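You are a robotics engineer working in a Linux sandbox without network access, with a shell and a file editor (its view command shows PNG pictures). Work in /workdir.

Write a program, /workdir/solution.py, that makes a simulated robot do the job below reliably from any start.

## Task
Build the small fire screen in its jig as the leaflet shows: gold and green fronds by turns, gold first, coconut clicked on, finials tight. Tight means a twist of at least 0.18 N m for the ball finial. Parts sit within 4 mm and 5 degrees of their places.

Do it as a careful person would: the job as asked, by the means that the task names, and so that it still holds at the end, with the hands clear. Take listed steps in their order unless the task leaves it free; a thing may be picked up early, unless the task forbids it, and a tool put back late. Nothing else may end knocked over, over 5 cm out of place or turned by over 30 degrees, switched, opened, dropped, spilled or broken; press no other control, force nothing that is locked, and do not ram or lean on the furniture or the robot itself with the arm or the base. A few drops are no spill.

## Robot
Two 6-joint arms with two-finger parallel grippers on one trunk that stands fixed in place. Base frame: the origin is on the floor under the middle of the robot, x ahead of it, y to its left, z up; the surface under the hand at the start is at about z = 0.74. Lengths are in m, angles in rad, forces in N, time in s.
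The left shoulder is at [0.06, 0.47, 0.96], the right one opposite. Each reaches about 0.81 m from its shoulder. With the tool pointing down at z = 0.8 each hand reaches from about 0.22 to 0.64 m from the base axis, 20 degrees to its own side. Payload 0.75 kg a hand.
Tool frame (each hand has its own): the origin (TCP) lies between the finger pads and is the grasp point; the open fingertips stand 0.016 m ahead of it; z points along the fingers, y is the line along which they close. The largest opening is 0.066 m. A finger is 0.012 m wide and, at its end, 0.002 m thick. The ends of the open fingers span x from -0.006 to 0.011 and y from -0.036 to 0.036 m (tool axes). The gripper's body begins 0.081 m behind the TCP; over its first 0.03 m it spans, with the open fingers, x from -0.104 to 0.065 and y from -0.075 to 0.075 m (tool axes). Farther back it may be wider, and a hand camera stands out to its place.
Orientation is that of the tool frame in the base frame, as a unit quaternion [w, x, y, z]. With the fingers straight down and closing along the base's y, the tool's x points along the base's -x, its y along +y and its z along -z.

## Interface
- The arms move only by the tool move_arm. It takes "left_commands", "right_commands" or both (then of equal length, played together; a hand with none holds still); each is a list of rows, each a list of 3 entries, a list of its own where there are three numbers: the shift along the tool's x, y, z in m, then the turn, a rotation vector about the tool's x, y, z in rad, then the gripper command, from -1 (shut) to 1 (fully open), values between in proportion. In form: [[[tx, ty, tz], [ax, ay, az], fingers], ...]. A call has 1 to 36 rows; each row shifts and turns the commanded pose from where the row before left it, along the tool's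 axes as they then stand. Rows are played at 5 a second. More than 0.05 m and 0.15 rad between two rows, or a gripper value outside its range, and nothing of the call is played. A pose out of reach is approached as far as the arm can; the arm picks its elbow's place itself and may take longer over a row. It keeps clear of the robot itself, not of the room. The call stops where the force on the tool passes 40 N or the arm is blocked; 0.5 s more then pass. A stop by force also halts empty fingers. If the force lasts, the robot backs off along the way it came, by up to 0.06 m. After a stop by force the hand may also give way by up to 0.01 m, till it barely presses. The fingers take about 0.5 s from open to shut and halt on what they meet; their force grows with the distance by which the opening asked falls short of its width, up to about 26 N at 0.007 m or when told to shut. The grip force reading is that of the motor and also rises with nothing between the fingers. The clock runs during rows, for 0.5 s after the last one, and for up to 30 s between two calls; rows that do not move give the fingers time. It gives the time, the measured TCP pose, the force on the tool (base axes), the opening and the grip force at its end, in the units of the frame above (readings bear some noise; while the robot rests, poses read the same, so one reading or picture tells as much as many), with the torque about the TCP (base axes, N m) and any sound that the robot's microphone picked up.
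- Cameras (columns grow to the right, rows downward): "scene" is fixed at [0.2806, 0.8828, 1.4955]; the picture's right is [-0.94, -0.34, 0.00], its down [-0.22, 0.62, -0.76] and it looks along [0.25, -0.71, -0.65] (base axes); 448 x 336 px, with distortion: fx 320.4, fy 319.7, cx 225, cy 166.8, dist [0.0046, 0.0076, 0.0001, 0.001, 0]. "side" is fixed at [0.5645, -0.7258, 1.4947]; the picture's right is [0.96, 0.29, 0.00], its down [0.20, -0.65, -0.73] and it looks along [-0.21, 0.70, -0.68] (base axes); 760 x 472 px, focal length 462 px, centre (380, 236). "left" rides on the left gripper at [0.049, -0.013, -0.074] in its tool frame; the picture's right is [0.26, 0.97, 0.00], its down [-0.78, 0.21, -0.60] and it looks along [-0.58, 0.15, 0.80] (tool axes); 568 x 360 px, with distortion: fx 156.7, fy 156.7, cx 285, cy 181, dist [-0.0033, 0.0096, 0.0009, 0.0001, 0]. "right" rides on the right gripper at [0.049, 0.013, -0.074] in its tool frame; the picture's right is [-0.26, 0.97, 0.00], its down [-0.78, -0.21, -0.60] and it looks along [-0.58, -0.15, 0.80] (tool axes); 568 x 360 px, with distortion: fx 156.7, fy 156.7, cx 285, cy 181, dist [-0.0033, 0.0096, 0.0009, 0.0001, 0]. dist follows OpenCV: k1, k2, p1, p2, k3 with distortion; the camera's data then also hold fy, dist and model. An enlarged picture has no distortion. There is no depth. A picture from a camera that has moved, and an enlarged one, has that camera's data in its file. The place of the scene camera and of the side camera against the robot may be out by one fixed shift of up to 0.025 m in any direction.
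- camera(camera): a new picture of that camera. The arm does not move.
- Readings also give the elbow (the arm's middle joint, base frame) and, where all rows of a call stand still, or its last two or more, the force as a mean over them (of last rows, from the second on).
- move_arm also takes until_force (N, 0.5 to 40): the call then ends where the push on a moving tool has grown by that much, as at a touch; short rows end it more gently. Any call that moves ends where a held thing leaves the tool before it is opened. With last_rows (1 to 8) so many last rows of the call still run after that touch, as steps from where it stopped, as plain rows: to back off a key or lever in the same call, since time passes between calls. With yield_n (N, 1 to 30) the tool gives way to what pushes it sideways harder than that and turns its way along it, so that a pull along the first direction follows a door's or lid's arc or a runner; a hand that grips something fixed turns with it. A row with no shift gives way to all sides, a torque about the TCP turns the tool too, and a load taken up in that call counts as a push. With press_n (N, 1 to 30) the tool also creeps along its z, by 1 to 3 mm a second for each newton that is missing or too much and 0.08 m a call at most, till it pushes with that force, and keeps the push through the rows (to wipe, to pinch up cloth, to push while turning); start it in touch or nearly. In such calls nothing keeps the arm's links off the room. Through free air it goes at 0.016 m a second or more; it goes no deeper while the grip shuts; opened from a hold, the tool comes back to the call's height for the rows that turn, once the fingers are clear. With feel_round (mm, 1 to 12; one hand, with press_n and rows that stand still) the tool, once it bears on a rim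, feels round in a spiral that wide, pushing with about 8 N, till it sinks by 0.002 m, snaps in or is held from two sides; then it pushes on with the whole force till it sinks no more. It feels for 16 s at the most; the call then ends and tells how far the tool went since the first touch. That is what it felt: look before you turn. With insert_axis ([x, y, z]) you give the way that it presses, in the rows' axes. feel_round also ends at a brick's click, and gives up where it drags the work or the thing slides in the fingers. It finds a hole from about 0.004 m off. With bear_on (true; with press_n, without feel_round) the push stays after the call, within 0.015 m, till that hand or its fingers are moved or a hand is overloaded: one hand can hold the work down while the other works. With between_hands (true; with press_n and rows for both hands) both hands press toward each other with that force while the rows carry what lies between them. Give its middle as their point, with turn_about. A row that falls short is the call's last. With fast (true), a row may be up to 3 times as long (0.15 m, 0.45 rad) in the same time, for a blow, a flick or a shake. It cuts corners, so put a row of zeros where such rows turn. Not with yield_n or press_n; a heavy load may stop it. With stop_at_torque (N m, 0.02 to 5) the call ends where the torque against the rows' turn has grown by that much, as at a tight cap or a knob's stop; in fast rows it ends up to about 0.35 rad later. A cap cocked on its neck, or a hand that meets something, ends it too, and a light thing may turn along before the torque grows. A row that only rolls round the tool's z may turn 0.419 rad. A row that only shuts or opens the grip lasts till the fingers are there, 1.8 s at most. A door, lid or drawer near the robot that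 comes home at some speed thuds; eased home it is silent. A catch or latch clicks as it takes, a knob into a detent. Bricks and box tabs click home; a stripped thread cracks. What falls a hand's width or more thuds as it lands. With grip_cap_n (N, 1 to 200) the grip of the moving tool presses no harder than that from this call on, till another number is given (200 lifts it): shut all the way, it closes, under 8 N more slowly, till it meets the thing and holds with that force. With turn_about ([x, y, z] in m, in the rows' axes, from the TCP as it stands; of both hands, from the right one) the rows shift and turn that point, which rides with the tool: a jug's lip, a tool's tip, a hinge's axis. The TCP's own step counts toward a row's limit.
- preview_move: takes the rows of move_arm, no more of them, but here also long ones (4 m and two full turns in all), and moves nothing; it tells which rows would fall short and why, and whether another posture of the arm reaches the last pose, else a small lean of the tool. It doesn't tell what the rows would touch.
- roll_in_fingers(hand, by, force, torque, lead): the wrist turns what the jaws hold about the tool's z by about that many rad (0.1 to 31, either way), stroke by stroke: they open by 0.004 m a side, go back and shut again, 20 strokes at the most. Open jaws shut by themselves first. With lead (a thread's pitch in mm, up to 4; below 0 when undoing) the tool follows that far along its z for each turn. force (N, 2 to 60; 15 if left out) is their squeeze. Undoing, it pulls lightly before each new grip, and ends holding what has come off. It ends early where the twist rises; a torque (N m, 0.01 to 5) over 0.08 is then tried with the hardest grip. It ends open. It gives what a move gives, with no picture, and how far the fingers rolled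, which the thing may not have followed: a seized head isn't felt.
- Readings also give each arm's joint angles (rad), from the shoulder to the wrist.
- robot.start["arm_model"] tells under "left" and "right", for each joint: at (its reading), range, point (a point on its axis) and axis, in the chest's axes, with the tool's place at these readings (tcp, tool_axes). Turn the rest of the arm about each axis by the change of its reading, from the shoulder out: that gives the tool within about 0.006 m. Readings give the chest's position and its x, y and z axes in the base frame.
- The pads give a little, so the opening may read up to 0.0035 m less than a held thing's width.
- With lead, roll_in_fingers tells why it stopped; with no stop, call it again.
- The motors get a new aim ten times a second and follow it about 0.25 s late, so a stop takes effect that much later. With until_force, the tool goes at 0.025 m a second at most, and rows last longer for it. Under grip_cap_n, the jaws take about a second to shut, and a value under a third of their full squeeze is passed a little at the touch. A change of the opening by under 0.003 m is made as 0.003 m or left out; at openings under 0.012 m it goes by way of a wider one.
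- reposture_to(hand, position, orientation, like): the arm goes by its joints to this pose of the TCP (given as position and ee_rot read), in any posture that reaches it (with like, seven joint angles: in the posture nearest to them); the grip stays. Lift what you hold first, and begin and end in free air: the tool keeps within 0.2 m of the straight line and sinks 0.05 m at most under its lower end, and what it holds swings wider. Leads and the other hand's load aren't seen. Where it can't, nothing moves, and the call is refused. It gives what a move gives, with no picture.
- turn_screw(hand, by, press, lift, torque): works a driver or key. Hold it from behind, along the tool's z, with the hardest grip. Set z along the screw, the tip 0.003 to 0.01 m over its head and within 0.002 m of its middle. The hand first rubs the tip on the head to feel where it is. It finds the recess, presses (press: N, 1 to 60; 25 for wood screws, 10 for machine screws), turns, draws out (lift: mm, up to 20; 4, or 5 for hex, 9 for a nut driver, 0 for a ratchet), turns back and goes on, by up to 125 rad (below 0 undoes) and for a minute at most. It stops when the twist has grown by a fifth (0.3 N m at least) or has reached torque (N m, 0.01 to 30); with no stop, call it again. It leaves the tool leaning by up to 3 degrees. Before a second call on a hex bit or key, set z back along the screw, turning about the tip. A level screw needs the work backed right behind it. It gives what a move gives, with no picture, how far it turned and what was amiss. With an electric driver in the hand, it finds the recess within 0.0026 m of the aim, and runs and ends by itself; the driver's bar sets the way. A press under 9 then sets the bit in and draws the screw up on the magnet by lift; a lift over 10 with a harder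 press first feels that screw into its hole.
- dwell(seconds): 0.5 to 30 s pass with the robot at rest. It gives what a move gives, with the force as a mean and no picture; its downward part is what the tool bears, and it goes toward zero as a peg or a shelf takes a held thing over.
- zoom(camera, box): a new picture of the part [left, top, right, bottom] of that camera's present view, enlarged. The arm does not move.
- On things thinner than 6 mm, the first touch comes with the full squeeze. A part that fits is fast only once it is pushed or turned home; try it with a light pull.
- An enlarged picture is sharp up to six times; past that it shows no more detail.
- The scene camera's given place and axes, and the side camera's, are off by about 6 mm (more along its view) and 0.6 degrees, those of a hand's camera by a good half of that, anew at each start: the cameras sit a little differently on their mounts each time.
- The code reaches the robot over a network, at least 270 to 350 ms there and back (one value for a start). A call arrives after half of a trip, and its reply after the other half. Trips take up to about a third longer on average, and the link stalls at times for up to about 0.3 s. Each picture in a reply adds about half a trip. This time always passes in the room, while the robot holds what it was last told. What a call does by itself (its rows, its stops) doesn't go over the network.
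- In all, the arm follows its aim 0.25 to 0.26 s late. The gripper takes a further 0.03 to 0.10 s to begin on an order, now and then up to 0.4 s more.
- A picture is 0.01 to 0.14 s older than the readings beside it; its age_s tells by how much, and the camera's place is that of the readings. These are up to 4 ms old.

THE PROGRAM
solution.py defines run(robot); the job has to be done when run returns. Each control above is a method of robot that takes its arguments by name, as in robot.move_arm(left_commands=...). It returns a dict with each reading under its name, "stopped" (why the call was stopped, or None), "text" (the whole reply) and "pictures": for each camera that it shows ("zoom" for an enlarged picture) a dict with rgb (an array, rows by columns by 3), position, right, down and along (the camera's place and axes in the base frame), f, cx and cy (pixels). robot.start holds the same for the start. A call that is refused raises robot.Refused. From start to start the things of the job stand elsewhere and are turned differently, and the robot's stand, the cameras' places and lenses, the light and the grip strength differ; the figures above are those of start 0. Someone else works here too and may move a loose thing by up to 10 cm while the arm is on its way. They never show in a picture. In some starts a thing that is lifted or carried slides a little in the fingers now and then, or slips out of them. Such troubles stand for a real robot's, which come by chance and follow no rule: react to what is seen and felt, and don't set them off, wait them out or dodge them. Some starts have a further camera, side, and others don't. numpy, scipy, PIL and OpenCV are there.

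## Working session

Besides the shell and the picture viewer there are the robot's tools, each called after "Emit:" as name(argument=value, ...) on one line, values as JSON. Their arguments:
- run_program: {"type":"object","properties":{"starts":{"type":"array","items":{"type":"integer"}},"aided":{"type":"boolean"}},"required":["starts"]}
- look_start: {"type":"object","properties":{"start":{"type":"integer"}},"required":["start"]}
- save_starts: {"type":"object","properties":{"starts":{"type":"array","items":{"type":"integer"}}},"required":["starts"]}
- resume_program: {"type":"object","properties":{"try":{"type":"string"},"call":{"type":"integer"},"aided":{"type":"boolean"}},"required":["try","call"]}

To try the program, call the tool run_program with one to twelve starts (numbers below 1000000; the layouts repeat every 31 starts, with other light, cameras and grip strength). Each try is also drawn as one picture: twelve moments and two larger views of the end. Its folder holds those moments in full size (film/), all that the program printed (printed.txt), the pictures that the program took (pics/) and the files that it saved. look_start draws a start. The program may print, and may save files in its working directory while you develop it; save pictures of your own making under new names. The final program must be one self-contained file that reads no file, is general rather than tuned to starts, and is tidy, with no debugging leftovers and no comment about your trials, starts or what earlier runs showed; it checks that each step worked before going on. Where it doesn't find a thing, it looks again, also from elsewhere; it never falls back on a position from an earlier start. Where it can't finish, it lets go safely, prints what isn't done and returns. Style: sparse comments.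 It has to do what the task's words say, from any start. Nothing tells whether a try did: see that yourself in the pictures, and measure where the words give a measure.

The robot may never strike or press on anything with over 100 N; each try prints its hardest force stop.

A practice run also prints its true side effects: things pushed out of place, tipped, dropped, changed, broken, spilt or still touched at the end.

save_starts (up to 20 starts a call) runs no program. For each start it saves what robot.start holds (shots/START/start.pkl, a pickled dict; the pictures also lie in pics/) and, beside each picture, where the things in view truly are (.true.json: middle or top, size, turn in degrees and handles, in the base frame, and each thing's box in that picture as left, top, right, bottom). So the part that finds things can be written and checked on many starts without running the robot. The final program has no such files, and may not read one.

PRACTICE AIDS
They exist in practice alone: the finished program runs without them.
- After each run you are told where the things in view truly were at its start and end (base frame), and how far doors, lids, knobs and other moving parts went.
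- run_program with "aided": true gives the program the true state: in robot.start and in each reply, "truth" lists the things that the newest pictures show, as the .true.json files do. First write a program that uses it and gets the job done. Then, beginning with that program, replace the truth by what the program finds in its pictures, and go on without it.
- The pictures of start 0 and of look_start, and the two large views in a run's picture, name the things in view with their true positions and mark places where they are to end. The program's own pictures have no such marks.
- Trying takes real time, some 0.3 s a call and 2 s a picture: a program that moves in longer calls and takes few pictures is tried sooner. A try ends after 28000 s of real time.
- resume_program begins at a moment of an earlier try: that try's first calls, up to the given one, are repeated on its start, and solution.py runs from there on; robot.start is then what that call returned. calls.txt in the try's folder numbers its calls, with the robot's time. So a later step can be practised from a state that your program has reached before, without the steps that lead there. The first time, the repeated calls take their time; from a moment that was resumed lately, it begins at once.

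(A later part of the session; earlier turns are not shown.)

```bash
cd /workdir; ls; wc -l src/*.py dev/*.py; cat src/a_geom.py
```

```text
dev
mont.py
pics
runs
shots
solution.py
src
start0
tr.py
v
   287 src/a_geom.py
   152 src/b_models.py
   201 src/c_view.py
   145 src/d_fit.py
   166 src/e_arm.py
   274 src/f_scene.py
   313 src/g_plan.py
   134 dev/ba.py
    75 dev/e1.py
    73 dev/e2.py
    33 dev/e3.py
    97 dev/ex.py
    32 dev/hv.py
    48 dev/lib.py
    49 dev/ms.py
    23 dev/rec.py
    53 dev/s1.py
     7 dev/s2.py
    10 dev/s3.py
    20 dev/s4.py
     6 dev/s5.py
    10 dev/t1.py
    15 dev/t10.py
    27 dev/t11.py
    31 dev/t12.py
    25 dev/t13.py
    25 dev/t2.py
    31 dev/t3.py
    34 dev/t4.py
    13 dev/t5.py
    16 dev/t6.py
    27 dev/t7.py
    19 dev/t8.py
    37 dev/t9.py
  2508 total
"""Builds the small fire screen in its jig with two arms, guided by shape models fitted to the pictures."""
import itertools
from functools import cached_property

import cv2
import numpy as np
from scipy.interpolate import CubicSpline
from scipy.sparse.csgraph import dijkstra
from scipy.spatial import ConvexHull
from scipy.spatial.distance import cdist
from scipy.spatial.transform import Rotation

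TABLE_Z = 0.74
MM = 0.001
DEG = np.pi / 180
EX, EY, EZ = np.eye(3)
OTHER, TABLE, WOOD, DARK, STEEL, WHITE, COPPER, BRASS, BRONZE, GOLD, GREEN, ROBOT, MESH = range(13)


# ---------------------------------------------------------------- geometry

def norm(v):
    return np.sqrt(np.sum(np.square(v), axis=-1))


def unit(v):
    return np.asarray(v, float) / (norm(v)[..., None] + 1e-12)


def cross(a, b):
    a, b = np.asarray(a), np.asarray(b)
    return a[..., [1, 2, 0]] * b[..., [2, 0, 1]] - a[..., [2, 0, 1]] * b[..., [1, 2, 0]]


def wrap(a):
    return (a + np.pi) % (2 * np.pi) - np.pi


def rot(w):
    return cv2.Rodrigues(np.array(w, float))[0]


def rotvec(R):
    return Rotation.from_matrix(R[..., :3, :3]).as_rotvec()


def axis_rot(axis, a):
    a = np.asarray(a, float)
    i, j = (axis + 1) % 3, (axis + 2) % 3
    R = np.zeros(a.shape + (3, 3))
    R[..., axis, axis] = 1
    R[..., i, i] = R[..., j, j] = np.cos(a)
    R[..., j, i] = np.sin(a)
    R[..., i, j] = -R[..., j, i]
    return R


def rx(a):
    return axis_rot(0, a)


def ry(a):
    return axis_rot(1, a)


def rz(a):
    return axis_rot(2, a)


def pose(R=np.eye(3), p=(0, 0, 0)):
    R, p = np.asarray(R), np.asarray(p)
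    M = np.zeros(np.broadcast_shapes(R.shape[:-2], p.shape[:-1]) + (4, 4))
    M[..., :3, :3], M[..., :3, 3], M[..., 3, 3] = R, p, 1
    return M


def shift(x=0.0, y=0.0, z=0.0):
    return pose(p=(x, y, z))


def inv(M):
    Rt = np.swapaxes(M[..., :3, :3], -1, -2)
    return pose(Rt, -(Rt @ M[..., :3, 3:])[..., 0])


def apply(M, X):
    X = np.asarray(X)
    if M.ndim == 2:
        return X @ M[:3, :3].T + M[:3, 3]
    return X @ np.swapaxes(M[..., :3, :3], -1, -2) + M[..., None, :3, 3]


def square_up(R):
    u, _, vt = np.linalg.svd(R)
    return u @ vt


def turn_about(w, point):
    R = rot(w)
    return pose(R, point - R @ point)


def yaw_of(M):
    return np.arctan2(M[1, 0] - M[0, 1], M[0, 0] + M[1, 1])


def tilt_of(M):
    return np.arccos(np.clip(M[2, 2], -1, 1))


def blend(A, B, t):
    return pose(rot(t * rotvec(B[:3, :3] @ A[:3, :3].T)) @ A[:3, :3], (1 - t) * A[:3, 3] + t * B[:3, 3])


# ---------------------------------------------------------------- shapes (given in mm)

class Loft:
    """A solid spanned by rings of equally many corners; convex between neighbouring rings."""

    def __init__(self, rings, material, weight=1.0):
        self.rings, self.material, self.weight = np.array(rings, float), material, weight

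    def at(self, x=0, y=0, z=0, R=np.eye(3)):
        return Loft(self.rings @ R.T + [x, y, z], self.material, self.weight)

    def normals(self):
        r = self.rings
        nxt, mid = np.roll(r, -1, 1), r.mean(1, keepdims=True)
        side = unit(cross(nxt[1:] - r[:-1], r[1:] - nxt[:-1]))
        cap = unit(cross(r - mid, nxt - mid).sum(1))
        sense = np.sign(np.sum(cap[1:] * np.diff(mid[:, 0], axis=0)))
        return side * sense, cap * sense

    def edges(self):
        r, (side, cap) = self.rings, self.normals()
        faces = np.concatenate([0 * side[:1] - cap[0], side, 0 * side[:1] + cap[-1]])
        along = np.stack([r[:-1], r[1:], np.roll(side, 1, 1), side], 2).reshape(-1, 4, 3)
        around = np.stack([r, np.roll(r, -1, 1), faces[:-1], faces[1:]], 2).reshape(-1, 4, 3)
        return np.concatenate([along, around])

    def facets(self):
        r = self.rings
        r = np.concatenate([0 * r[:1] + r[0].mean(0), r, 0 * r[:1] + r[-1].mean(0)]) * MM
        nxt = np.roll(r, -1, 1)
        return np.stack([r[:-1], nxt[:-1], r[1:], nxt[:-1], nxt[1:], r[1:]], 2).reshape(-1, 3, 3)

    def cells(self):
        side, cap = self.normals()
        for i in range(len(side)):
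            corners = self.rings[i:i + 2].reshape(-1, 3) * MM
            if np.ptp(corners @ cap[i]) > 0.05 * MM:
                n = np.concatenate([side[i], [-cap[i], cap[i + 1]]])
                yield np.column_stack([n, (corners @ n.T).max(0)]), corners, self.material


SIDES = 18


def ring(r, centre, n=SIDES):
    a = np.arange(n) * 2 * np.pi / n
    return 1.007 * r * np.column_stack([np.cos(a), np.sin(a), 0 * a]) + centre


def lathe(material, *profile, n=SIDES, weight=1.0):
    return Loft([ring(r, (0, 0, z), n) for r, z in profile], material, weight)


def rod(material, r, z0, z1, **options):
    return lathe(material, (r, z0), (r, z1), **options)


def spline(stations, count):
    return CubicSpline(np.linspace(0, 1, len(stations)), stations)(np.linspace(0, 1, count))


def bends(path):
    heading = np.gradient(path, axis=0)
    return rx(np.arctan2(-heading[:, 1], heading[:, 2]))


def tube(material, path, turns, radii, n=SIDES):
    return Loft([ring(r, 0, n) @ R.T + p for p, R, r in zip(path, turns, radii)], material)


def square(material, *profile):
    return Loft([[(h, h, z), (-h, h, z), (-h, -h, z), (h, -h, z)] for h, z in profile], material)


def prism(material, axis, ends, outline, weight=1.0):
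    return Loft([np.insert(np.array(outline, float), axis, e, axis=1) for e in ends], material, weight)


def box(material, x0, x1, y0, y1, z0, z1, weight=1.0):
    return prism(material, 2, (z0, z1), [(x0, y0), (x1, y0), (x1, y1), (x0, y1)], weight)


def slab(material, hx, hy, z0, z1, weight=1.0):
    return box(material, -hx, hx, -hy, hy, z0, z1, weight)


def mirrored(axis, *lofts):
    return [*lofts] + [s.at(R=np.diag(1 - 2 * np.eye(3)[axis])) for s in lofts]


class Shape:
    """Edges for fitting to pictures and convex cells for sight lines and clearances, in m."""

    def __init__(self, lofts):
        self.lofts = lofts
        edges = [s.edges() for s in lofts]
        counts = [len(e) for e in edges]
        e = np.concatenate(edges)
        self.a, self.b, self.n1, self.n2 = e[:, 0] * MM, e[:, 1] * MM, e[:, 2], e[:, 3]
        self.material = np.repeat([s.material for s in lofts], counts)
        self.weight = np.repeat([s.weight for s in lofts], counts)
        self.sharp = np.sum(self.n1 * self.n2, 1) < np.cos(50 * DEG)
        self.d1, self.d2 = np.sum(self.n1 * self.a, 1), np.sum(self.n2 * self.a, 1)
        planes, corners, materials = zip(*[c for s in lofts for c in s.cells()])
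        self.planes = np.array([p[np.arange(SIDES + 2) % len(p)] for p in planes])
        self.low, self.high = np.array([c.min(0) for c in corners]), np.array([c.max(0) for c in corners])
        self.centre = (self.low + self.high) / 2
        self.radius = np.array([norm(c - m).max() for c, m in zip(corners, self.centre)])
        self.cell_material = np.array(materials)
        self.corners = np.concatenate(corners)
        self.middle = (self.low.min(0) + self.high.max(0)) / 2
        self.half = (self.high.max(0) - self.low.min(0)) / 2
        self.reach = norm(self.corners - self.middle).max()

    def surface(self, count):
        """Points spread over the surface, and their materials."""
        facets = [s.facets() for s in self.lofts]
        f, rng = np.concatenate(facets), np.random.default_rng(0)
        area = np.cumsum(norm(cross(f[:, 1] - f[:, 0], f[:, 2] - f[:, 0])))
        i = np.searchsorted(area, (np.arange(count) + 0.5) / count * area[-1])
        materials = np.repeat([s.material for s in self.lofts], [len(k) for k in facets])
        return np.sum(f[i] * rng.dirichlet(np.ones(3), count)[..., None], 1), materials[i]

    def outline(self, eye):
        """Edges that show from this point, and for each whether it borders on the background."""
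        f1, f2 = self.n1 @ eye > self.d1, self.n2 @ eye > self.d2
        index = np.flatnonzero(((f1 != f2) | (f1 & self.sharp)) & (self.weight > 0))
        return index, (f1 != f2)[index]

    def cast(self, eye, rays, grow=0.0):
        """Distance along unit rays to the first hit, and the material there."""
        depth, material = np.full(len(rays), np.inf), np.zeros(len(rays), int)
        with np.errstate(divide='ignore', invalid='ignore'):
            t0, t1 = ((self.middle + s * (self.half + grow + 1e-4) - eye) / rays for s in (-1, 1))
            near = np.flatnonzero(np.maximum(np.minimum(t0, t1).max(1), 0) < np.maximum(t0, t1).min(1))
            to = self.centre - eye
            i, c = np.nonzero((rays[near] @ to.T) ** 2 > np.sum(to * to, 1) - (self.radius + 2 * abs(grow)) ** 2)
            if len(i) == 0:
                return depth, material
            i = near[i]
            rate = (self.planes[c, :, :3] @ rays[i, :, None])[..., 0]
            t = (self.planes[..., 3] + grow - self.planes[..., :3] @ eye)[c] / rate
        enter = np.where(rate < 0, t, -np.inf).max(1)
        hit = np.flatnonzero((enter < np.where(rate >= 0, t, np.inf).min(1)) & (enter > 0))
        hit = hit[np.argsort(-enter[hit])]
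        depth[i[hit]], material[i[hit]] = enter[hit], self.cell_material[c[hit]]
        return depth, material

    def distance(self, X, limit):
        """Roughly the signed distance of points from the solid, capped at limit."""
        limit = np.broadcast_to(limit, len(X))
        out = np.array(limit, float)
        near = np.flatnonzero((np.abs(X - self.middle) - self.half).max(1) < limit)
        Y = X[near]
        d2 = np.sum(Y * Y, 1)[:, None] - 2 * Y @ self.centre.T + np.sum(self.centre ** 2, 1)
        i, c = np.nonzero(d2 < (self.radius + limit[near, None]) ** 2)
        boxed = norm(np.maximum(np.maximum(self.low[c] - Y[i], Y[i] - self.high[c]), 0))
        keep = boxed < limit[near[i]]
        i, c, boxed = i[keep], c[keep], boxed[keep]
        d = ((self.planes[c, :, :3] @ Y[i, :, None])[..., 0] - self.planes[c, :, 3]).max(1)
        np.minimum.at(out, near[i], np.where(boxed > 0, np.maximum(d, boxed), d))
        return out

    def balls(self, excess):
        """Centres and radii of a few balls that cover the surface and stand out by at most excess(centre)."""
        X, rng = self.surface(1200)[0], np.random.default_rng(0)
        centres = np.concatenate([X[::3], (X + X[np.argsort(cdist(X, X), 1)[np.arange(len(X)), rng.integers(150, size=len(X))]]) / 2])
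        radii = excess(centres) - self.distance(centres, 0.01)
        covers, chosen = cdist(centres, X) < radii[:, None], []
        while covers.any():
            chosen.append(covers.sum(1).argmax())
            covers = covers[:, ~covers[chosen[-1]]]
        return centres[chosen], radii[chosen]
```

```bash
cd /workdir; cat src/b_models.py
```

```text
def jig_shape():
    side = prism(STEEL, 0, (50.0, 76.1), [(4.0, 10), (11.3, 10), (10.8, 28.7), (9.1, 30.6), (4.4, 24.7)])
    end = prism(STEEL, 1, np.array([-1, 1]) * 11.2, [(76, 10), (85.1, 10), (85.1, 28.8), (81.0, 28.6), (75.5, 15.7)])
    bolt = rod(STEEL, 5.4, 10, 13.8, weight=1 / 2).at(74.1, 120.0)
    corner = [s.at(y=160) for s in mirrored(1, side) + [end]] + [bolt]
    return [slab(DARK, 89.8, 189.8, 0, 9.1), slab(WHITE, 10.9, 49.7, 9, 10.2).at(-74.0),
            *mirrored(0, *mirrored(1, *corner))]


def rail_rack_shape():
    posts = [rod(WOOD, 10.9, 18, 35, weight=1 / 2), rod(WOOD, 5.3, 35, 67.4, weight=1 / 2)]
    return [slab(WOOD, 62.6, 179.2, 0, 18), rod(WOOD, 9.0, 18, 34, weight=1 / 2).at(3, -88),
            *mirrored(0, *mirrored(1, *[s.at(45, 160) for s in posts]))]


def frond_posts():
    return [s.at(x) for x, top in FROND_POSTS
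            for s in (rod(WOOD, 9.0, 18, top), square(WOOD, (7 / 2, top), (7 / 2, top + 12.7)))]


def gold_rack_shape():
    return [box(WOOD, -192.5, 126.7, -19.2, 119.1, 0, 18), slab(WOOD, 11.4, 11.3, 18, 39.9).at(-168.1, 30.1),
            *frond_posts()]


def green_rack_shape():
    return [box(WOOD, -122.5, 126.6, -119.1, 19.3, 0, 18), *frond_posts()]


def foot_rack_shape():
    cleats = mirrored(1, slab(WOOD, 12.6, 3.3, 18, 31.7, weight=1 / 2).at(63.0, 8.2))
    cleats = mirrored(1, *[s.at(y=27.5) for s in mirrored(0, *cleats)])
    return [box(WOOD, -249.6, 54.5, -51.9, 51.8, 0, 18), *[s.at(-160.0) for s in cleats],
            *[rod(WOOD, 5, 18, 38, weight=0).at(x, y) for x, y in UPRIGHT_PEGS]]


def panel_rack_shape():
    cheeks = mirrored(1, box(WOOD, 70.5, 109.8, 3.4, 15.3, 18, 54.6, weight=1 / 2))
    return [slab(WOOD, 154.7, 44.3, 0, 18), *mirrored(0, *cheeks)]


def easel_shape():
    sheet = box(WHITE, 0, 2, -210, 210, 0, 297, weight=0.4).at(z=3, R=ry(30.5 * DEG))
    apron = [box(TABLE, -30, 0, -212, 212, -1, 0, 0), *mirrored(1, box(TABLE, -30, 150, 212, 290, -1, 0, 0))]
    return [sheet, *apron]


def room_shape():
    table, stand = box(TABLE, 150, 1500, -1500, 1500, 500, 740), box(ROBOT, -500, 200, -800, 800, 500, 840)
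    return [table, stand, box(OTHER, 940, 1500, -1500, 1500, 500, 2000), box(ROBOT, -500, 110, -90, 90, 500, 2000)]


def rail_body():
    h = 24.2
    eye = lathe(COPPER, (7.5, 0), (12.5, 0), (12.5, h), (7.5, h)).at(y=160)
    return [*mirrored(1, eye), rod(COPPER, 10.9, -152, 152).at(z=h / 2, R=rx(90 * DEG))]


def channel(root, flare, lip):
    side = 5.7
    outline = [(3, root), (side, root), (side, lip), (5.6, lip), (3, flare)]
    return mirrored(0, prism(BRASS, 1, (-140, 140), outline))


def socketed_rail_shape():
    top = 28.8
    socket = [rod(COPPER, 12.4, -1.6, top), square(COPPER, (27 / 4, top), (27 / 4, top + 1 / 50)), box(COPPER, 10, 34, -5.9, 5.6, 6.9, 16.9)]
    return [*rail_body(), *channel(21, 37.9, 43.1), *[s.at(-42.1, -88.0) for s in socket]]


def plain_rail_shape():
    return [*rail_body(), *channel(3, -6, -11)]


def foot_shape():
    def arc(half, rise, t):
        angle = 2 * np.arctan(rise / half)
        r = half / np.sin(angle)
        return r * np.sin(t * angle), rise - r + r * np.cos(t * angle)
    h, r, rings = 3.8, 6.4, []
    for t in np.linspace(-1, 1, 13):
        (x0, z0), (x1, z1) = arc(64.0, 24.4, t), arc(75.4, 33.5, t)
        rings.append([(x0, -h, z0), (x0, h, z0), (x1, h, z1 + 5.2), (x1, -h, z1 + 5.3)])
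    return [Loft(rings, BRONZE), rod(BRONZE, 11.9, 33.7, 42.7), lathe(BRASS, (r, 43), (r, 91.0), (4.9, 94))]


def trunk_shape():
    lean, top, tenon, spindle = 29.9, 97.8, 5.1, 3.6
    s = spline([(0, 0, 0, 11.3), (0, 1.3, 20, 11.1), (0, 7.6, 40, 10.6), (0, 16.6, 60, 10.2), (0, 27.2, 80, 9.7), (0, lean, top, 10.4)], 9)
    turns = bends(s[:, :3])
    turns[[0, -1]] = np.eye(3)
    head = [square(BRASS, (spindle, 99), (spindle, 162.2)), lathe(BRASS, (4.0, 162), (1.6, 170.0), (1.0, 170.4))]
    return [tube(COPPER, s[:, :3], turns, s[:, 3]), square(BRASS, (3.9, -26.5), (tenon, -24.5), (tenon, 1)), *[p.at(y=lean) for p in head]]


def frond_shape(kind, side):
    s = spline(FROND_RIBS[kind], 9)
    path, turns = s[:, :3], bends(s[:, :3])
    blade = [np.array([(0, w, 0), (-1 / 2, 0, 0), (0, -w, 0), (1 / 2, 0, 0)]) @ R.T + p for p, R, w in zip(path, turns, s[:, 3])]
    colour, stalk = GOLD if side > 0 else GREEN, np.array([(0, 8, 4), path[0]])
    r = 10.4
    lofts = [rod(colour, r, 0, 8), square(colour, (15 / 4, 8), (15 / 4, 8 + 1 / 50)), tube(colour, stalk, bends(stalk), [2.4] * 2, 8),
             Loft(blade, colour, 2 / 5), tube(OTHER, path, turns, [1] * 8, 8)]
    return [s.at(R=np.diag([1, side, 1])) for s in lofts]


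def upright_shape():
    r, thread = 6.7, 4.2
    return [rod(COPPER, 10.8, 0, 201.4), lathe(BRASS, (r, 203), (r, 220.7), (3.9, 226.7)),
            lathe(BRASS, (thread, 224), (thread, 234), (3, 235))]


def finial_shape():
    r, z = 13.3, 27.6
    ball = [(r * np.sin(a), z - r * np.cos(a)) for a in np.arange(30, 180, 16) * DEG]
    return [rod(BRASS, 10.1, 0, 13.0), lathe(BRASS, (9.0, 10), (7.0, 17), weight=0), lathe(BRASS, *ball)]


def coconut_shape():
    return [rod(BRONZE, 9.3, 0, 7.1),
            lathe(BRONZE, (9.1, 7), (10.7, 11), (11.0, 15), (10.5, 19), (7.5, 23), (5.1, 26.0))]


def panel_shape():
    w, h, t, bar = 146, 202, 2.4, 7.2
    return [slab(BRASS, w, t, 0, bar), slab(BRASS, w, t, h - bar, h), slab(MESH, w - 2, 1, 2, h - 2, weight=0),
            *mirrored(0, box(BRASS, w - bar, w, -t, t, 0, h))]


FROND_POSTS = [(102.0, 107.7), (34.0, 72.6), (-34.0, 37.5), (-102.0, 37.5)]
FROND_RIBS = [
    [(-3.5, 19.1, 0.9, 8.5), (-7.7, 34.9, -10.5, 15.9), (-10.9, 46.8, -32.3, 13.2), (-11.7, 52.1, -53.8, 8.5), (-12.7, 50.7, -78.2, 2.0)],
    [(4.0, 21.1, 3.8, 5.2), (6.6, 33.8, 5.6, 14.0), (8.8, 63.7, -1.3, 14.4), (8.8, 90.1, -19.5, 9.1), (7.6, 107.2, -42.6, 1.9)],
    [(-3.5, 20.1, 5.3, 7.5), (-7.4, 41.6, 16.1, 14.4), (-10.7, 64.4, 25.9, 12.3), (-12.1, 88.5, 26.8, 8.7), (-12.0, 112.6, 14.1, 1.8)],
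    [(4.0, 20.0, 9.3, 6.2), (8.5, 33.9, 30.5, 13.5), (9.5, 46.2, 52.7, 11.0), (9.3, 57.8, 66.4, 7.1), (8.4, 74.6, 76.6, 1.8)]]
UPRIGHT_PEGS = [(-25, 27.5), (25, -27.5)]


def finger_shape():
    def level(z, x0, x1, y0, y1):
        inner = (15.5 - z) * 92 / 1000
        return [(x0, inner, z), (x1, inner, z), (x1, y1, z), (x0, y0, z)]
    knuckle = level(-36, -18.9, 19.4, 23.5, 22.6)
    return [Loft([level(15.3, -1.4, 8.7, 1.1, 1.0), knuckle], ROBOT),
            Loft([knuckle, level(-43, -24, 26, 27, 27), level(-51, -29, 29, 28, 28), level(-60, -28, 24, 28, 28)], ROBOT, 0),
            box(ROBOT, -22, 20, 5, 29, -75, -58, 0)]


def palm_shape():
    return [box(ROBOT, -21, 21, -76, 76, -104, -73, 0), box(ROBOT, -40, 31, -26, 26, -135, -85, 0),
            box(ROBOT, -112, -62, -25, 25, -140, -95, 0), box(ROBOT, -62, -40, -13, 13, -135, -112, 0),
            box(ROBOT, 30, 66, -26, 26, -96, -71, 0), rod(ROBOT, 38, -225, -135, n=8, weight=0)]
```

```bash
cd /workdir; cat src/c_view.py src/d_fit.py
```

```text
# ---------------------------------------------------------------- pictures

COLOUR_MIX = np.float32([[0.3, 0.5, 0.2], [1, 0, -1], [-0.5, 1, -0.5]])


def colour_features(rgb, cast):
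    """Log brightness, red against blue, and green against both, with a camera's cast taken out."""
    gain = np.exp(-np.linalg.solve(COLOUR_MIX, cast)).astype(np.float32)
    return np.log(rgb * gain + 12) @ COLOUR_MIX.T


# Per material: mean of the three features, their spreads, and how the third follows the second.
PALETTE = np.array([
    (4.70, 0.10, 0.030, 9.00, 9.00, 9.000, 0.00),
    (4.70, -0.20, 0.050, 0.35, 0.07, 0.016, -0.10),
    (4.90, 0.46, 0.070, 0.35, 0.07, 0.016, 0.05),
    (4.21, 0.10, 0.008, 0.25, 0.04, 0.016, 0.00),
    (4.55, -0.01, 0.012, 0.55, 0.06, 0.016, 0.00),
    (5.25, 0.12, 0.035, 0.30, 0.08, 0.018, 0.10),
    (4.50, 0.74, -0.008, 0.42, 0.18, 0.019, 0.06),
    (4.55, 0.80, 0.215, 0.50, 0.26, 0.040, 0.15),
    (4.35, 0.62, 0.012, 0.42, 0.15, 0.018, 0.12),
    (4.58, 1.15, 0.215, 0.40, 0.19, 0.026, 0.20),
    (4.63, -0.21, 0.290, 0.40, 0.13, 0.038, -0.30),
    (3.85, -0.02, 0.005, 0.40, 0.12, 0.018, 0.00),
    (4.58, 0.45, 0.120, 0.40, 0.30, 0.060, 0.15)], np.float32)


def unlikeness(features, material):
    """How many spreads a colour lies from that of a material."""
    m = PALETTE[material]
    d = features - m[..., :3]
    d[..., 2] -= m[..., 6] * d[..., 1]
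    return norm(d / m[..., 3:6])


def likeliest_materials(features):
    cost = [unlikeness(features, m) ** 2 + np.log(PALETTE[m, 3:6].prod()) for m in range(MESH)]
    return np.argmin(cost, 0).astype(np.uint8)


COLOUR_LOW, COLOUR_STEP = np.float32([2.8, -0.6, -0.08]), np.float32([0.06, 0.045, 0.01])
COLOUR_LABELS = likeliest_materials(np.moveaxis(np.indices((48, 48, 48), np.float32), 0, -1) * COLOUR_STEP + COLOUR_LOW)


def colour_cast(rgb):
    """The cast under which these pixels of the table top best show the colours of table, racks and jig."""
    best, materials = (-1, None), (TABLE, WOOD, DARK)
    for red in (-0.15, 0, 0.15):
        cast = np.array([0, red, 0])
        for _ in range(15):
            f = colour_features(rgb, cast)
            w = [np.exp(-0.2 * unlikeness(f, m) ** 2) for m in materials]
            cast = cast + sum(k @ (f - PALETTE[m, :3]) for k, m in zip(w, materials)) / (np.sum(w) + 1)
        best = max(best, (w[0].sum() * w[1].sum(), cast), key=lambda b: b[0])
    return best[1]


def camera_pose(picture):
    return pose(square_up(np.column_stack([picture[k] for k in ('right', 'down', 'along')])), picture['position'])


class View:
    """A picture, with the frame of its camera and the robot's solids as they then stood."""

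    def __init__(self, picture, camera, frame, robot):
        self.camera, self.frame, self.robot = camera, frame, robot
        self.rgb, self.f, self.cast = picture['rgb'], picture['f'], np.zeros(3)
        self.centre = np.array([picture['cx'], picture['cy']]) - 0.5
        self.size = np.array(self.rgb.shape[1::-1])

    @cached_property
    def pyramid(self):
        levels = [colour_features(self.rgb, self.cast)]
        for _ in range(3):
            levels.append(cv2.pyrDown(levels[-1]))
        return levels

    @cached_property
    def labels(self):
        cell = np.clip((self.pyramid[0] - COLOUR_LOW) / COLOUR_STEP + 0.5, 0, 47).astype(int)
        return COLOUR_LABELS[cell[..., 0], cell[..., 1], cell[..., 2]]

    def project(self, local):
        return self.centre + self.f * local[..., :2] / np.maximum(local[..., 2:], 1e-4)

    def rays(self, uv):
        xy = (uv - self.centre) / self.f
        return unit(np.concatenate([xy, np.ones_like(xy[..., :1])], -1))

    def inside(self, uv, margin=0):
        return ((uv >= margin) & (uv <= self.size - 1 - margin)).all(-1)

    def read(self, uv, level):
        place = (uv / 2 ** level).astype(np.float32)
        return cv2.remap(self.pyramid[level], place, None, cv2.INTER_LINEAR, borderMode=cv2.BORDER_REPLICATE)


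def first_hits(solids, eye, rays):
    """Depth, material and index of the solid that each ray meets first; solids are (shape, pose, grow)."""
    depth, material, which = np.full(len(rays), np.inf), np.full(len(rays), OTHER), np.full(len(rays), -1)
    for k, (shape, M, grow) in enumerate(solids):
        to = apply(M, shape.middle) - eye
        outside = to @ to - (shape.reach + 2 * abs(grow)) ** 2
        near = np.flatnonzero(rays @ to > np.sqrt(outside)) if outside > 0 else np.arange(len(rays))
        if len(near):
            d, m = shape.cast((eye - M[:3, 3]) @ M[:3, :3], rays[near] @ M[:3, :3], grow)
            closer = d < depth[near]
            depth[near[closer]], material[near[closer]], which[near[closer]] = d[closer], m[closer], k
    return depth, material, which


class Rows:
    """Equally long arrays under names."""

    def __init__(self, **arrays):
        self.__dict__.update(arrays)

    def __len__(self):
        return len(next(iter(self.__dict__.values())))

    def __getitem__(self, index):
        return Rows(**{k: v[index] for k, v in self.__dict__.items()})

    @staticmethod
    def join(parts):
        return Rows(**{k: np.concatenate([p.__dict__[k] for p in parts]) for k in parts[0].__dict__})


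def edge_points(view, C, shape, M, spacing, most):
    """Points spread along the edges of a shape at pose M, as the camera at C would picture them."""
    local = inv(C) @ M
    eye = inv(local)[:3, 3]
    edge, rim = shape.outline(eye)
    a, b = apply(local, shape.a[edge]), apply(local, shape.b[edge])
    (x0, y0), (x1, y1) = (3 - view.centre) / view.f, (view.size - 4 - view.centre) / view.f
    frustum = np.array([[1, 0, -x0], [-1, 0, x1], [0, 1, -y0], [0, -1, y1]]).T
    da, db = a @ frustum, b @ frustum
    cut = da / (da - db + 1e-15)
    t0, t1 = np.where(da < 0, cut, 0).max(1), np.where(db < 0, cut, 1).min(1)
    keep = (t1 > t0) & ~((da < 0) & (db < 0)).any(1)
    edge, rim, a, b, t0, t1 = (v[keep] for v in (edge, rim, a, b, t0, t1))
    p0, p1 = a + t0[:, None] * (b - a), a + t1[:, None] * (b - a)
    length = norm(view.project(p1) - view.project(p0)) * np.where(rim, 1, 0.6) + 1e-9
    ends = np.cumsum(length)
    spacing = max(spacing, length.sum() / most)
    marks = np.arange(spacing / 2, length.sum() - 1e-6, spacing)
    i = np.searchsorted(ends, marks)
    s = 1 - (ends[i] - marks) / length[i]
    s = s * p0[i, 2] / (s * p0[i, 2] + (1 - s) * p1[i, 2])
    t, edge, rim = t0[i] + s * (t1 - t0)[i], edge[i], rim[i]
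    X = a[i] + t[:, None] * (b - a)[i]
    across = cross(X, (b - a)[i])
    across *= np.where(np.sum(across * ((shape.n1 + shape.n2)[edge] @ local[:3, :3].T), 1) < 0, -1, 1)[:, None]
    return Rows(point=shape.a[edge] + t[:, None] * (shape.b - shape.a)[edge], local=X, uv=view.project(X),
                normal=unit(across[:, :2]), rim=rim, inner=shape.material[edge], weight=shape.weight[edge],
                span=np.full(len(i), spacing), edge=edge, t=t)


def visible_points(view, C, solids, wanted, spacing=5.0, most=400):
    """Unhidden edge points of the wanted solids, with the material beside each and its pixels per twist."""
    parts = []
    for k in wanted:
        p = edge_points(view, C, *solids[k][:2], spacing, most)
        p.solid = np.full(len(p), k)
        parts.append(p)
    p = Rows.join(parts)
    depth = first_hits(solids, C[:3, 3], unit(p.local) @ C[:3, :3].T)[0]
    p = p[depth > norm(p.local) - 0.4 * MM]
    p.outer = first_hits(solids, C[:3, 3], view.rays(p.uv + 2.5 * p.normal) @ C[:3, :3].T)[1]
    z = p.local[:, 2:]
    pull = np.column_stack([p.normal, -np.sum(p.normal * p.local[:, :2] / z, 1)]) * view.f / z @ C[:3, :3].T
    p.rate = np.column_stack([cross(apply(C, p.local), pull), pull])
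    p.noise = np.hypot(0.4, 0.2 * MM / p.weight ** 2 * view.f / z[:, 0])
    p.weight = np.minimum(p.span / 10, 1) * np.where(p.rim, 1, 0.5)
    return p[(p.outer != MESH) & ((p.outer != ROBOT) | (p.inner != ROBOT))]


def edge_candidates(view, p, reach, keep=4):
    """The likeliest places of each edge along its normal, in pixels, how much each looks like it, and its noise."""
    level = int(np.clip(np.log2(reach / 16), 0, 3))
    pixel = 2 ** level
    reach = min(int(reach / pixel), 40)
    tangent = p.normal[:, ::-1] * [pixel, -pixel]
    line = p.uv[:, None] + pixel * np.arange(-reach - 3, reach + 4)[:, None] * p.normal[:, None]
    lines = [view.read(line + s * tangent[:, None], level) for s in (-1.5, 0, 1.5)]
    profile = sum(lines) / 3
    gain = np.array([1, 1.3, 2.5], np.float32)
    slope = norm((profile[:, 2:] - profile[:, :-2]) * gain)[:, 1:-1]
    skew = norm((lines[2] - lines[0])[:, 3:-3] * gain) / 1.5
    before, here, after = slope[:, :-2], slope[:, 1:-1], slope[:, 2:]
    score = (here >= before) * (here > after) * here ** 2 / (here ** 2 + 0.12 ** 2 + 6 * skew ** 2)
    odd = unlikeness(profile, p.inner[:, None])
    inner, outer = np.minimum(odd[:, 1:-5], odd[:, :-6] + 0.5), np.maximum(odd[:, 5:-1], odd[:, 6:] - 0.5)
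    contrast = p.rim & ((unlikeness(PALETTE[p.outer, :3], p.inner) > 3) | (p.outer == OTHER))
    score *= np.where(contrast[:, None], np.clip(0.35 * (outer - np.maximum(inner, 1.5)), 0.03, 1), 1)
    score *= 0.04 + 0.96 / (1 + (inner / 4.5) ** 6)
    best = np.argsort(-score, 1)[:, :keep]
    before, here, after, score = (np.take_along_axis(v, best, 1) for v in (before, here, after, score))
    fine = np.clip(0.5 * (after - before) / (2 * here - before - after + 1e-9), -0.5, 0.5)
    return pixel * (best - reach + fine), score, np.hypot(p.noise, 0.4 * (pixel - 1))
# ---------------------------------------------------------------- estimation

STRAY = 0.05


def adjoint(M):
    A = np.zeros((6, 6))
    A[:3, :3] = A[3:, 3:] = M[:3, :3]
    A[3:, :3] = cross(M[:3, 3], M[:3, :3].T).T
    return A


def doubt(turn, move, about=np.eye(4)):
    """Covariance of a twist, from deviations in degrees and mm along the axes of a frame."""
    root = adjoint(about) * np.concatenate([np.ones(3) * turn * DEG, np.ones(3) * move * MM])
    return root @ root.T


def block(slot):
    return slice(6 * slot, 6 * slot + 6)


class Belief:
    """All uncertain poses and joint offsets, in slots of six unknowns, with their joint covariance."""

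    def __init__(self):
        self.values, self.P = [], np.zeros((0, 0))

    def add(self, value, covariance):
        self.values.append(value)
        self.P = np.pad(self.P, (0, 6))
        self.P[-6:, -6:] = covariance
        return len(self.values) - 1

    def assign(self, slot, value, covariance, rates=None):
        """Gives a slot a new value whose error is rates times the old errors, plus a fresh one."""
        rates = np.zeros((6, len(self.P))) if rates is None else rates
        shared, i = rates @ self.P, block(slot)
        self.P[i], self.P[:, i] = shared, shared.T
        self.P[i, i] = shared @ rates.T + covariance
        self.values[slot] = value

    def fade(self, old, new, keep, covariance):
        rates = np.zeros((6, len(self.P)))
        rates[:, block(old)] = keep * np.eye(6)
        self.assign(new, blend(np.eye(4), self.values[old], keep), (1 - keep ** 2) * covariance, rates)

    def modes(self, rates):
        """Independent changes of the unknowns, each of one deviation, that show in the given rates."""
        used = np.flatnonzero(rates.any(0))
        basis = rates[:, used] if len(rates) < len(used) else np.eye(len(used))
        shared = self.P[:, used] @ basis.T
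        power, axes = np.linalg.eigh(basis @ shared[used])
        return shared @ axes[:, power > 1e-12] / np.sqrt(power[power > 1e-12])

    def nudge(self, start, change):
        self.values = [v + d if v.ndim == 1 else v @ pose(rot(d[:3]), rot(d[:3] / 2) @ d[3:])
                       for v, d in zip(start, change.reshape(-1, 6))]

    def retract(self, slot, value, covariance):
        """Takes back nearly all the weight of a guess that a slot was given."""
        D, shared = inv(self.values[slot]) @ value, self.P[:, block(slot)]
        gain = shared @ np.linalg.inv(shared[block(slot)] - 1.02 * covariance - 1e-12 * np.eye(6))
        self.nudge(self.values, gain @ np.concatenate([rotvec(D), rot(-rotvec(D) / 2) @ D[:3, 3]]))
        self.P = self.P - gain @ shared.T

    def state(self):
        return list(self.values), self.P.copy()

    def restore(self, state):
        self.values, self.P = list(state[0]), state[1].copy()


class Frame:
    """A pose that rides on its parent: a slot of the belief, or a fixed offset."""

    def __init__(self, belief, parent, slot=None, offset=None, shape=None):
        self.belief, self.parent, self.slot, self.offset, self.shape = belief, parent, slot, offset, shape

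    @property
    def local(self):
        return self.offset if self.slot is None else self.belief.values[self.slot]

    @property
    def pose(self):
        return self.local if self.parent is None else self.parent.pose @ self.local

    def own_rates(self):
        return adjoint(self.pose)

    def rates(self):
        """Twist in the base frame per error of each unknown."""
        A = np.zeros((6, len(self.belief.P))) if self.parent is None else self.parent.rates()
        if self.slot is not None:
            A[:, block(self.slot)] = self.own_rates()
        return A

    def put(self, parent, local, covariance):
        self.parent = parent
        self.belief.assign(self.slot, local, covariance)

    def attach(self, parent, covariance):
        M = self.pose
        rates = adjoint(inv(M)) @ (self.rates() - parent.rates())
        self.parent = parent
        self.belief.assign(self.slot, inv(parent.pose) @ M, covariance, rates)

    def loosen(self, covariance):
        self.belief.P[block(self.slot), block(self.slot)] += covariance


def edge_support(miss, score, sigma):
    return score * np.exp(-0.5 * np.minimum((miss / sigma[:, None]) ** 2, 40))


def climb(J, offset, score, weight, noise, starts, widths):
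    """Expectation maximisation over edge candidates from several starts; unknowns have a unit prior."""
    z, eye = starts, np.eye(J.shape[1])
    for width in widths:
        sigma = np.hypot(noise, width)
        like = edge_support(offset - (z @ J.T)[..., None], score, 1.6 * sigma)
        like /= like.sum(-1, keepdims=True) + STRAY
        gain = weight / sigma ** 2
        H = (J.T * (gain * like.sum(-1))[:, None]) @ J + eye
        z = np.linalg.solve(H, ((gain * np.sum(like * offset, -1)) @ J)[..., None])[..., 0]
    like = edge_support(offset - (z @ J.T)[..., None], score, 1.6 * sigma).sum(-1)
    merit = np.log1p(like / STRAY) @ weight - 0.5 * np.sum(z * z, 1)
    best = np.argmax(merit)
    return z[best], H[best], like[best]


def search(J, offset, score, weight, noise, rng, tries):
    """The likeliest unknowns, sought from many starts along the few directions that move the edges most."""
    power, modes = np.linalg.eigh(J.T @ J / len(J))
    modes = modes[:, power > 0.1][:, -12:]
    if modes.shape[1] == 0:
        return np.zeros(J.shape[1])
    step = max(1, len(J) // 400)
    J, offset, score, weight, noise = (v[::step] for v in (J, offset, score, weight * step, noise))
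    K = J @ modes
    spread = norm(K)
    rest = np.sqrt(np.maximum(norm(J) ** 2 - spread ** 2, 0))
    starts = rng.normal(size=(tries, modes.shape[1])) * (np.arange(tries) > 0)[:, None]
    widths = [spread * k for k in (0.3, 0.25, 0.2, 0.14, 0.1, 0.07, 0.04, 0.03)]
    return modes @ climb(K, offset, score, weight, np.hypot(noise, rest), starts, widths)[0]
```

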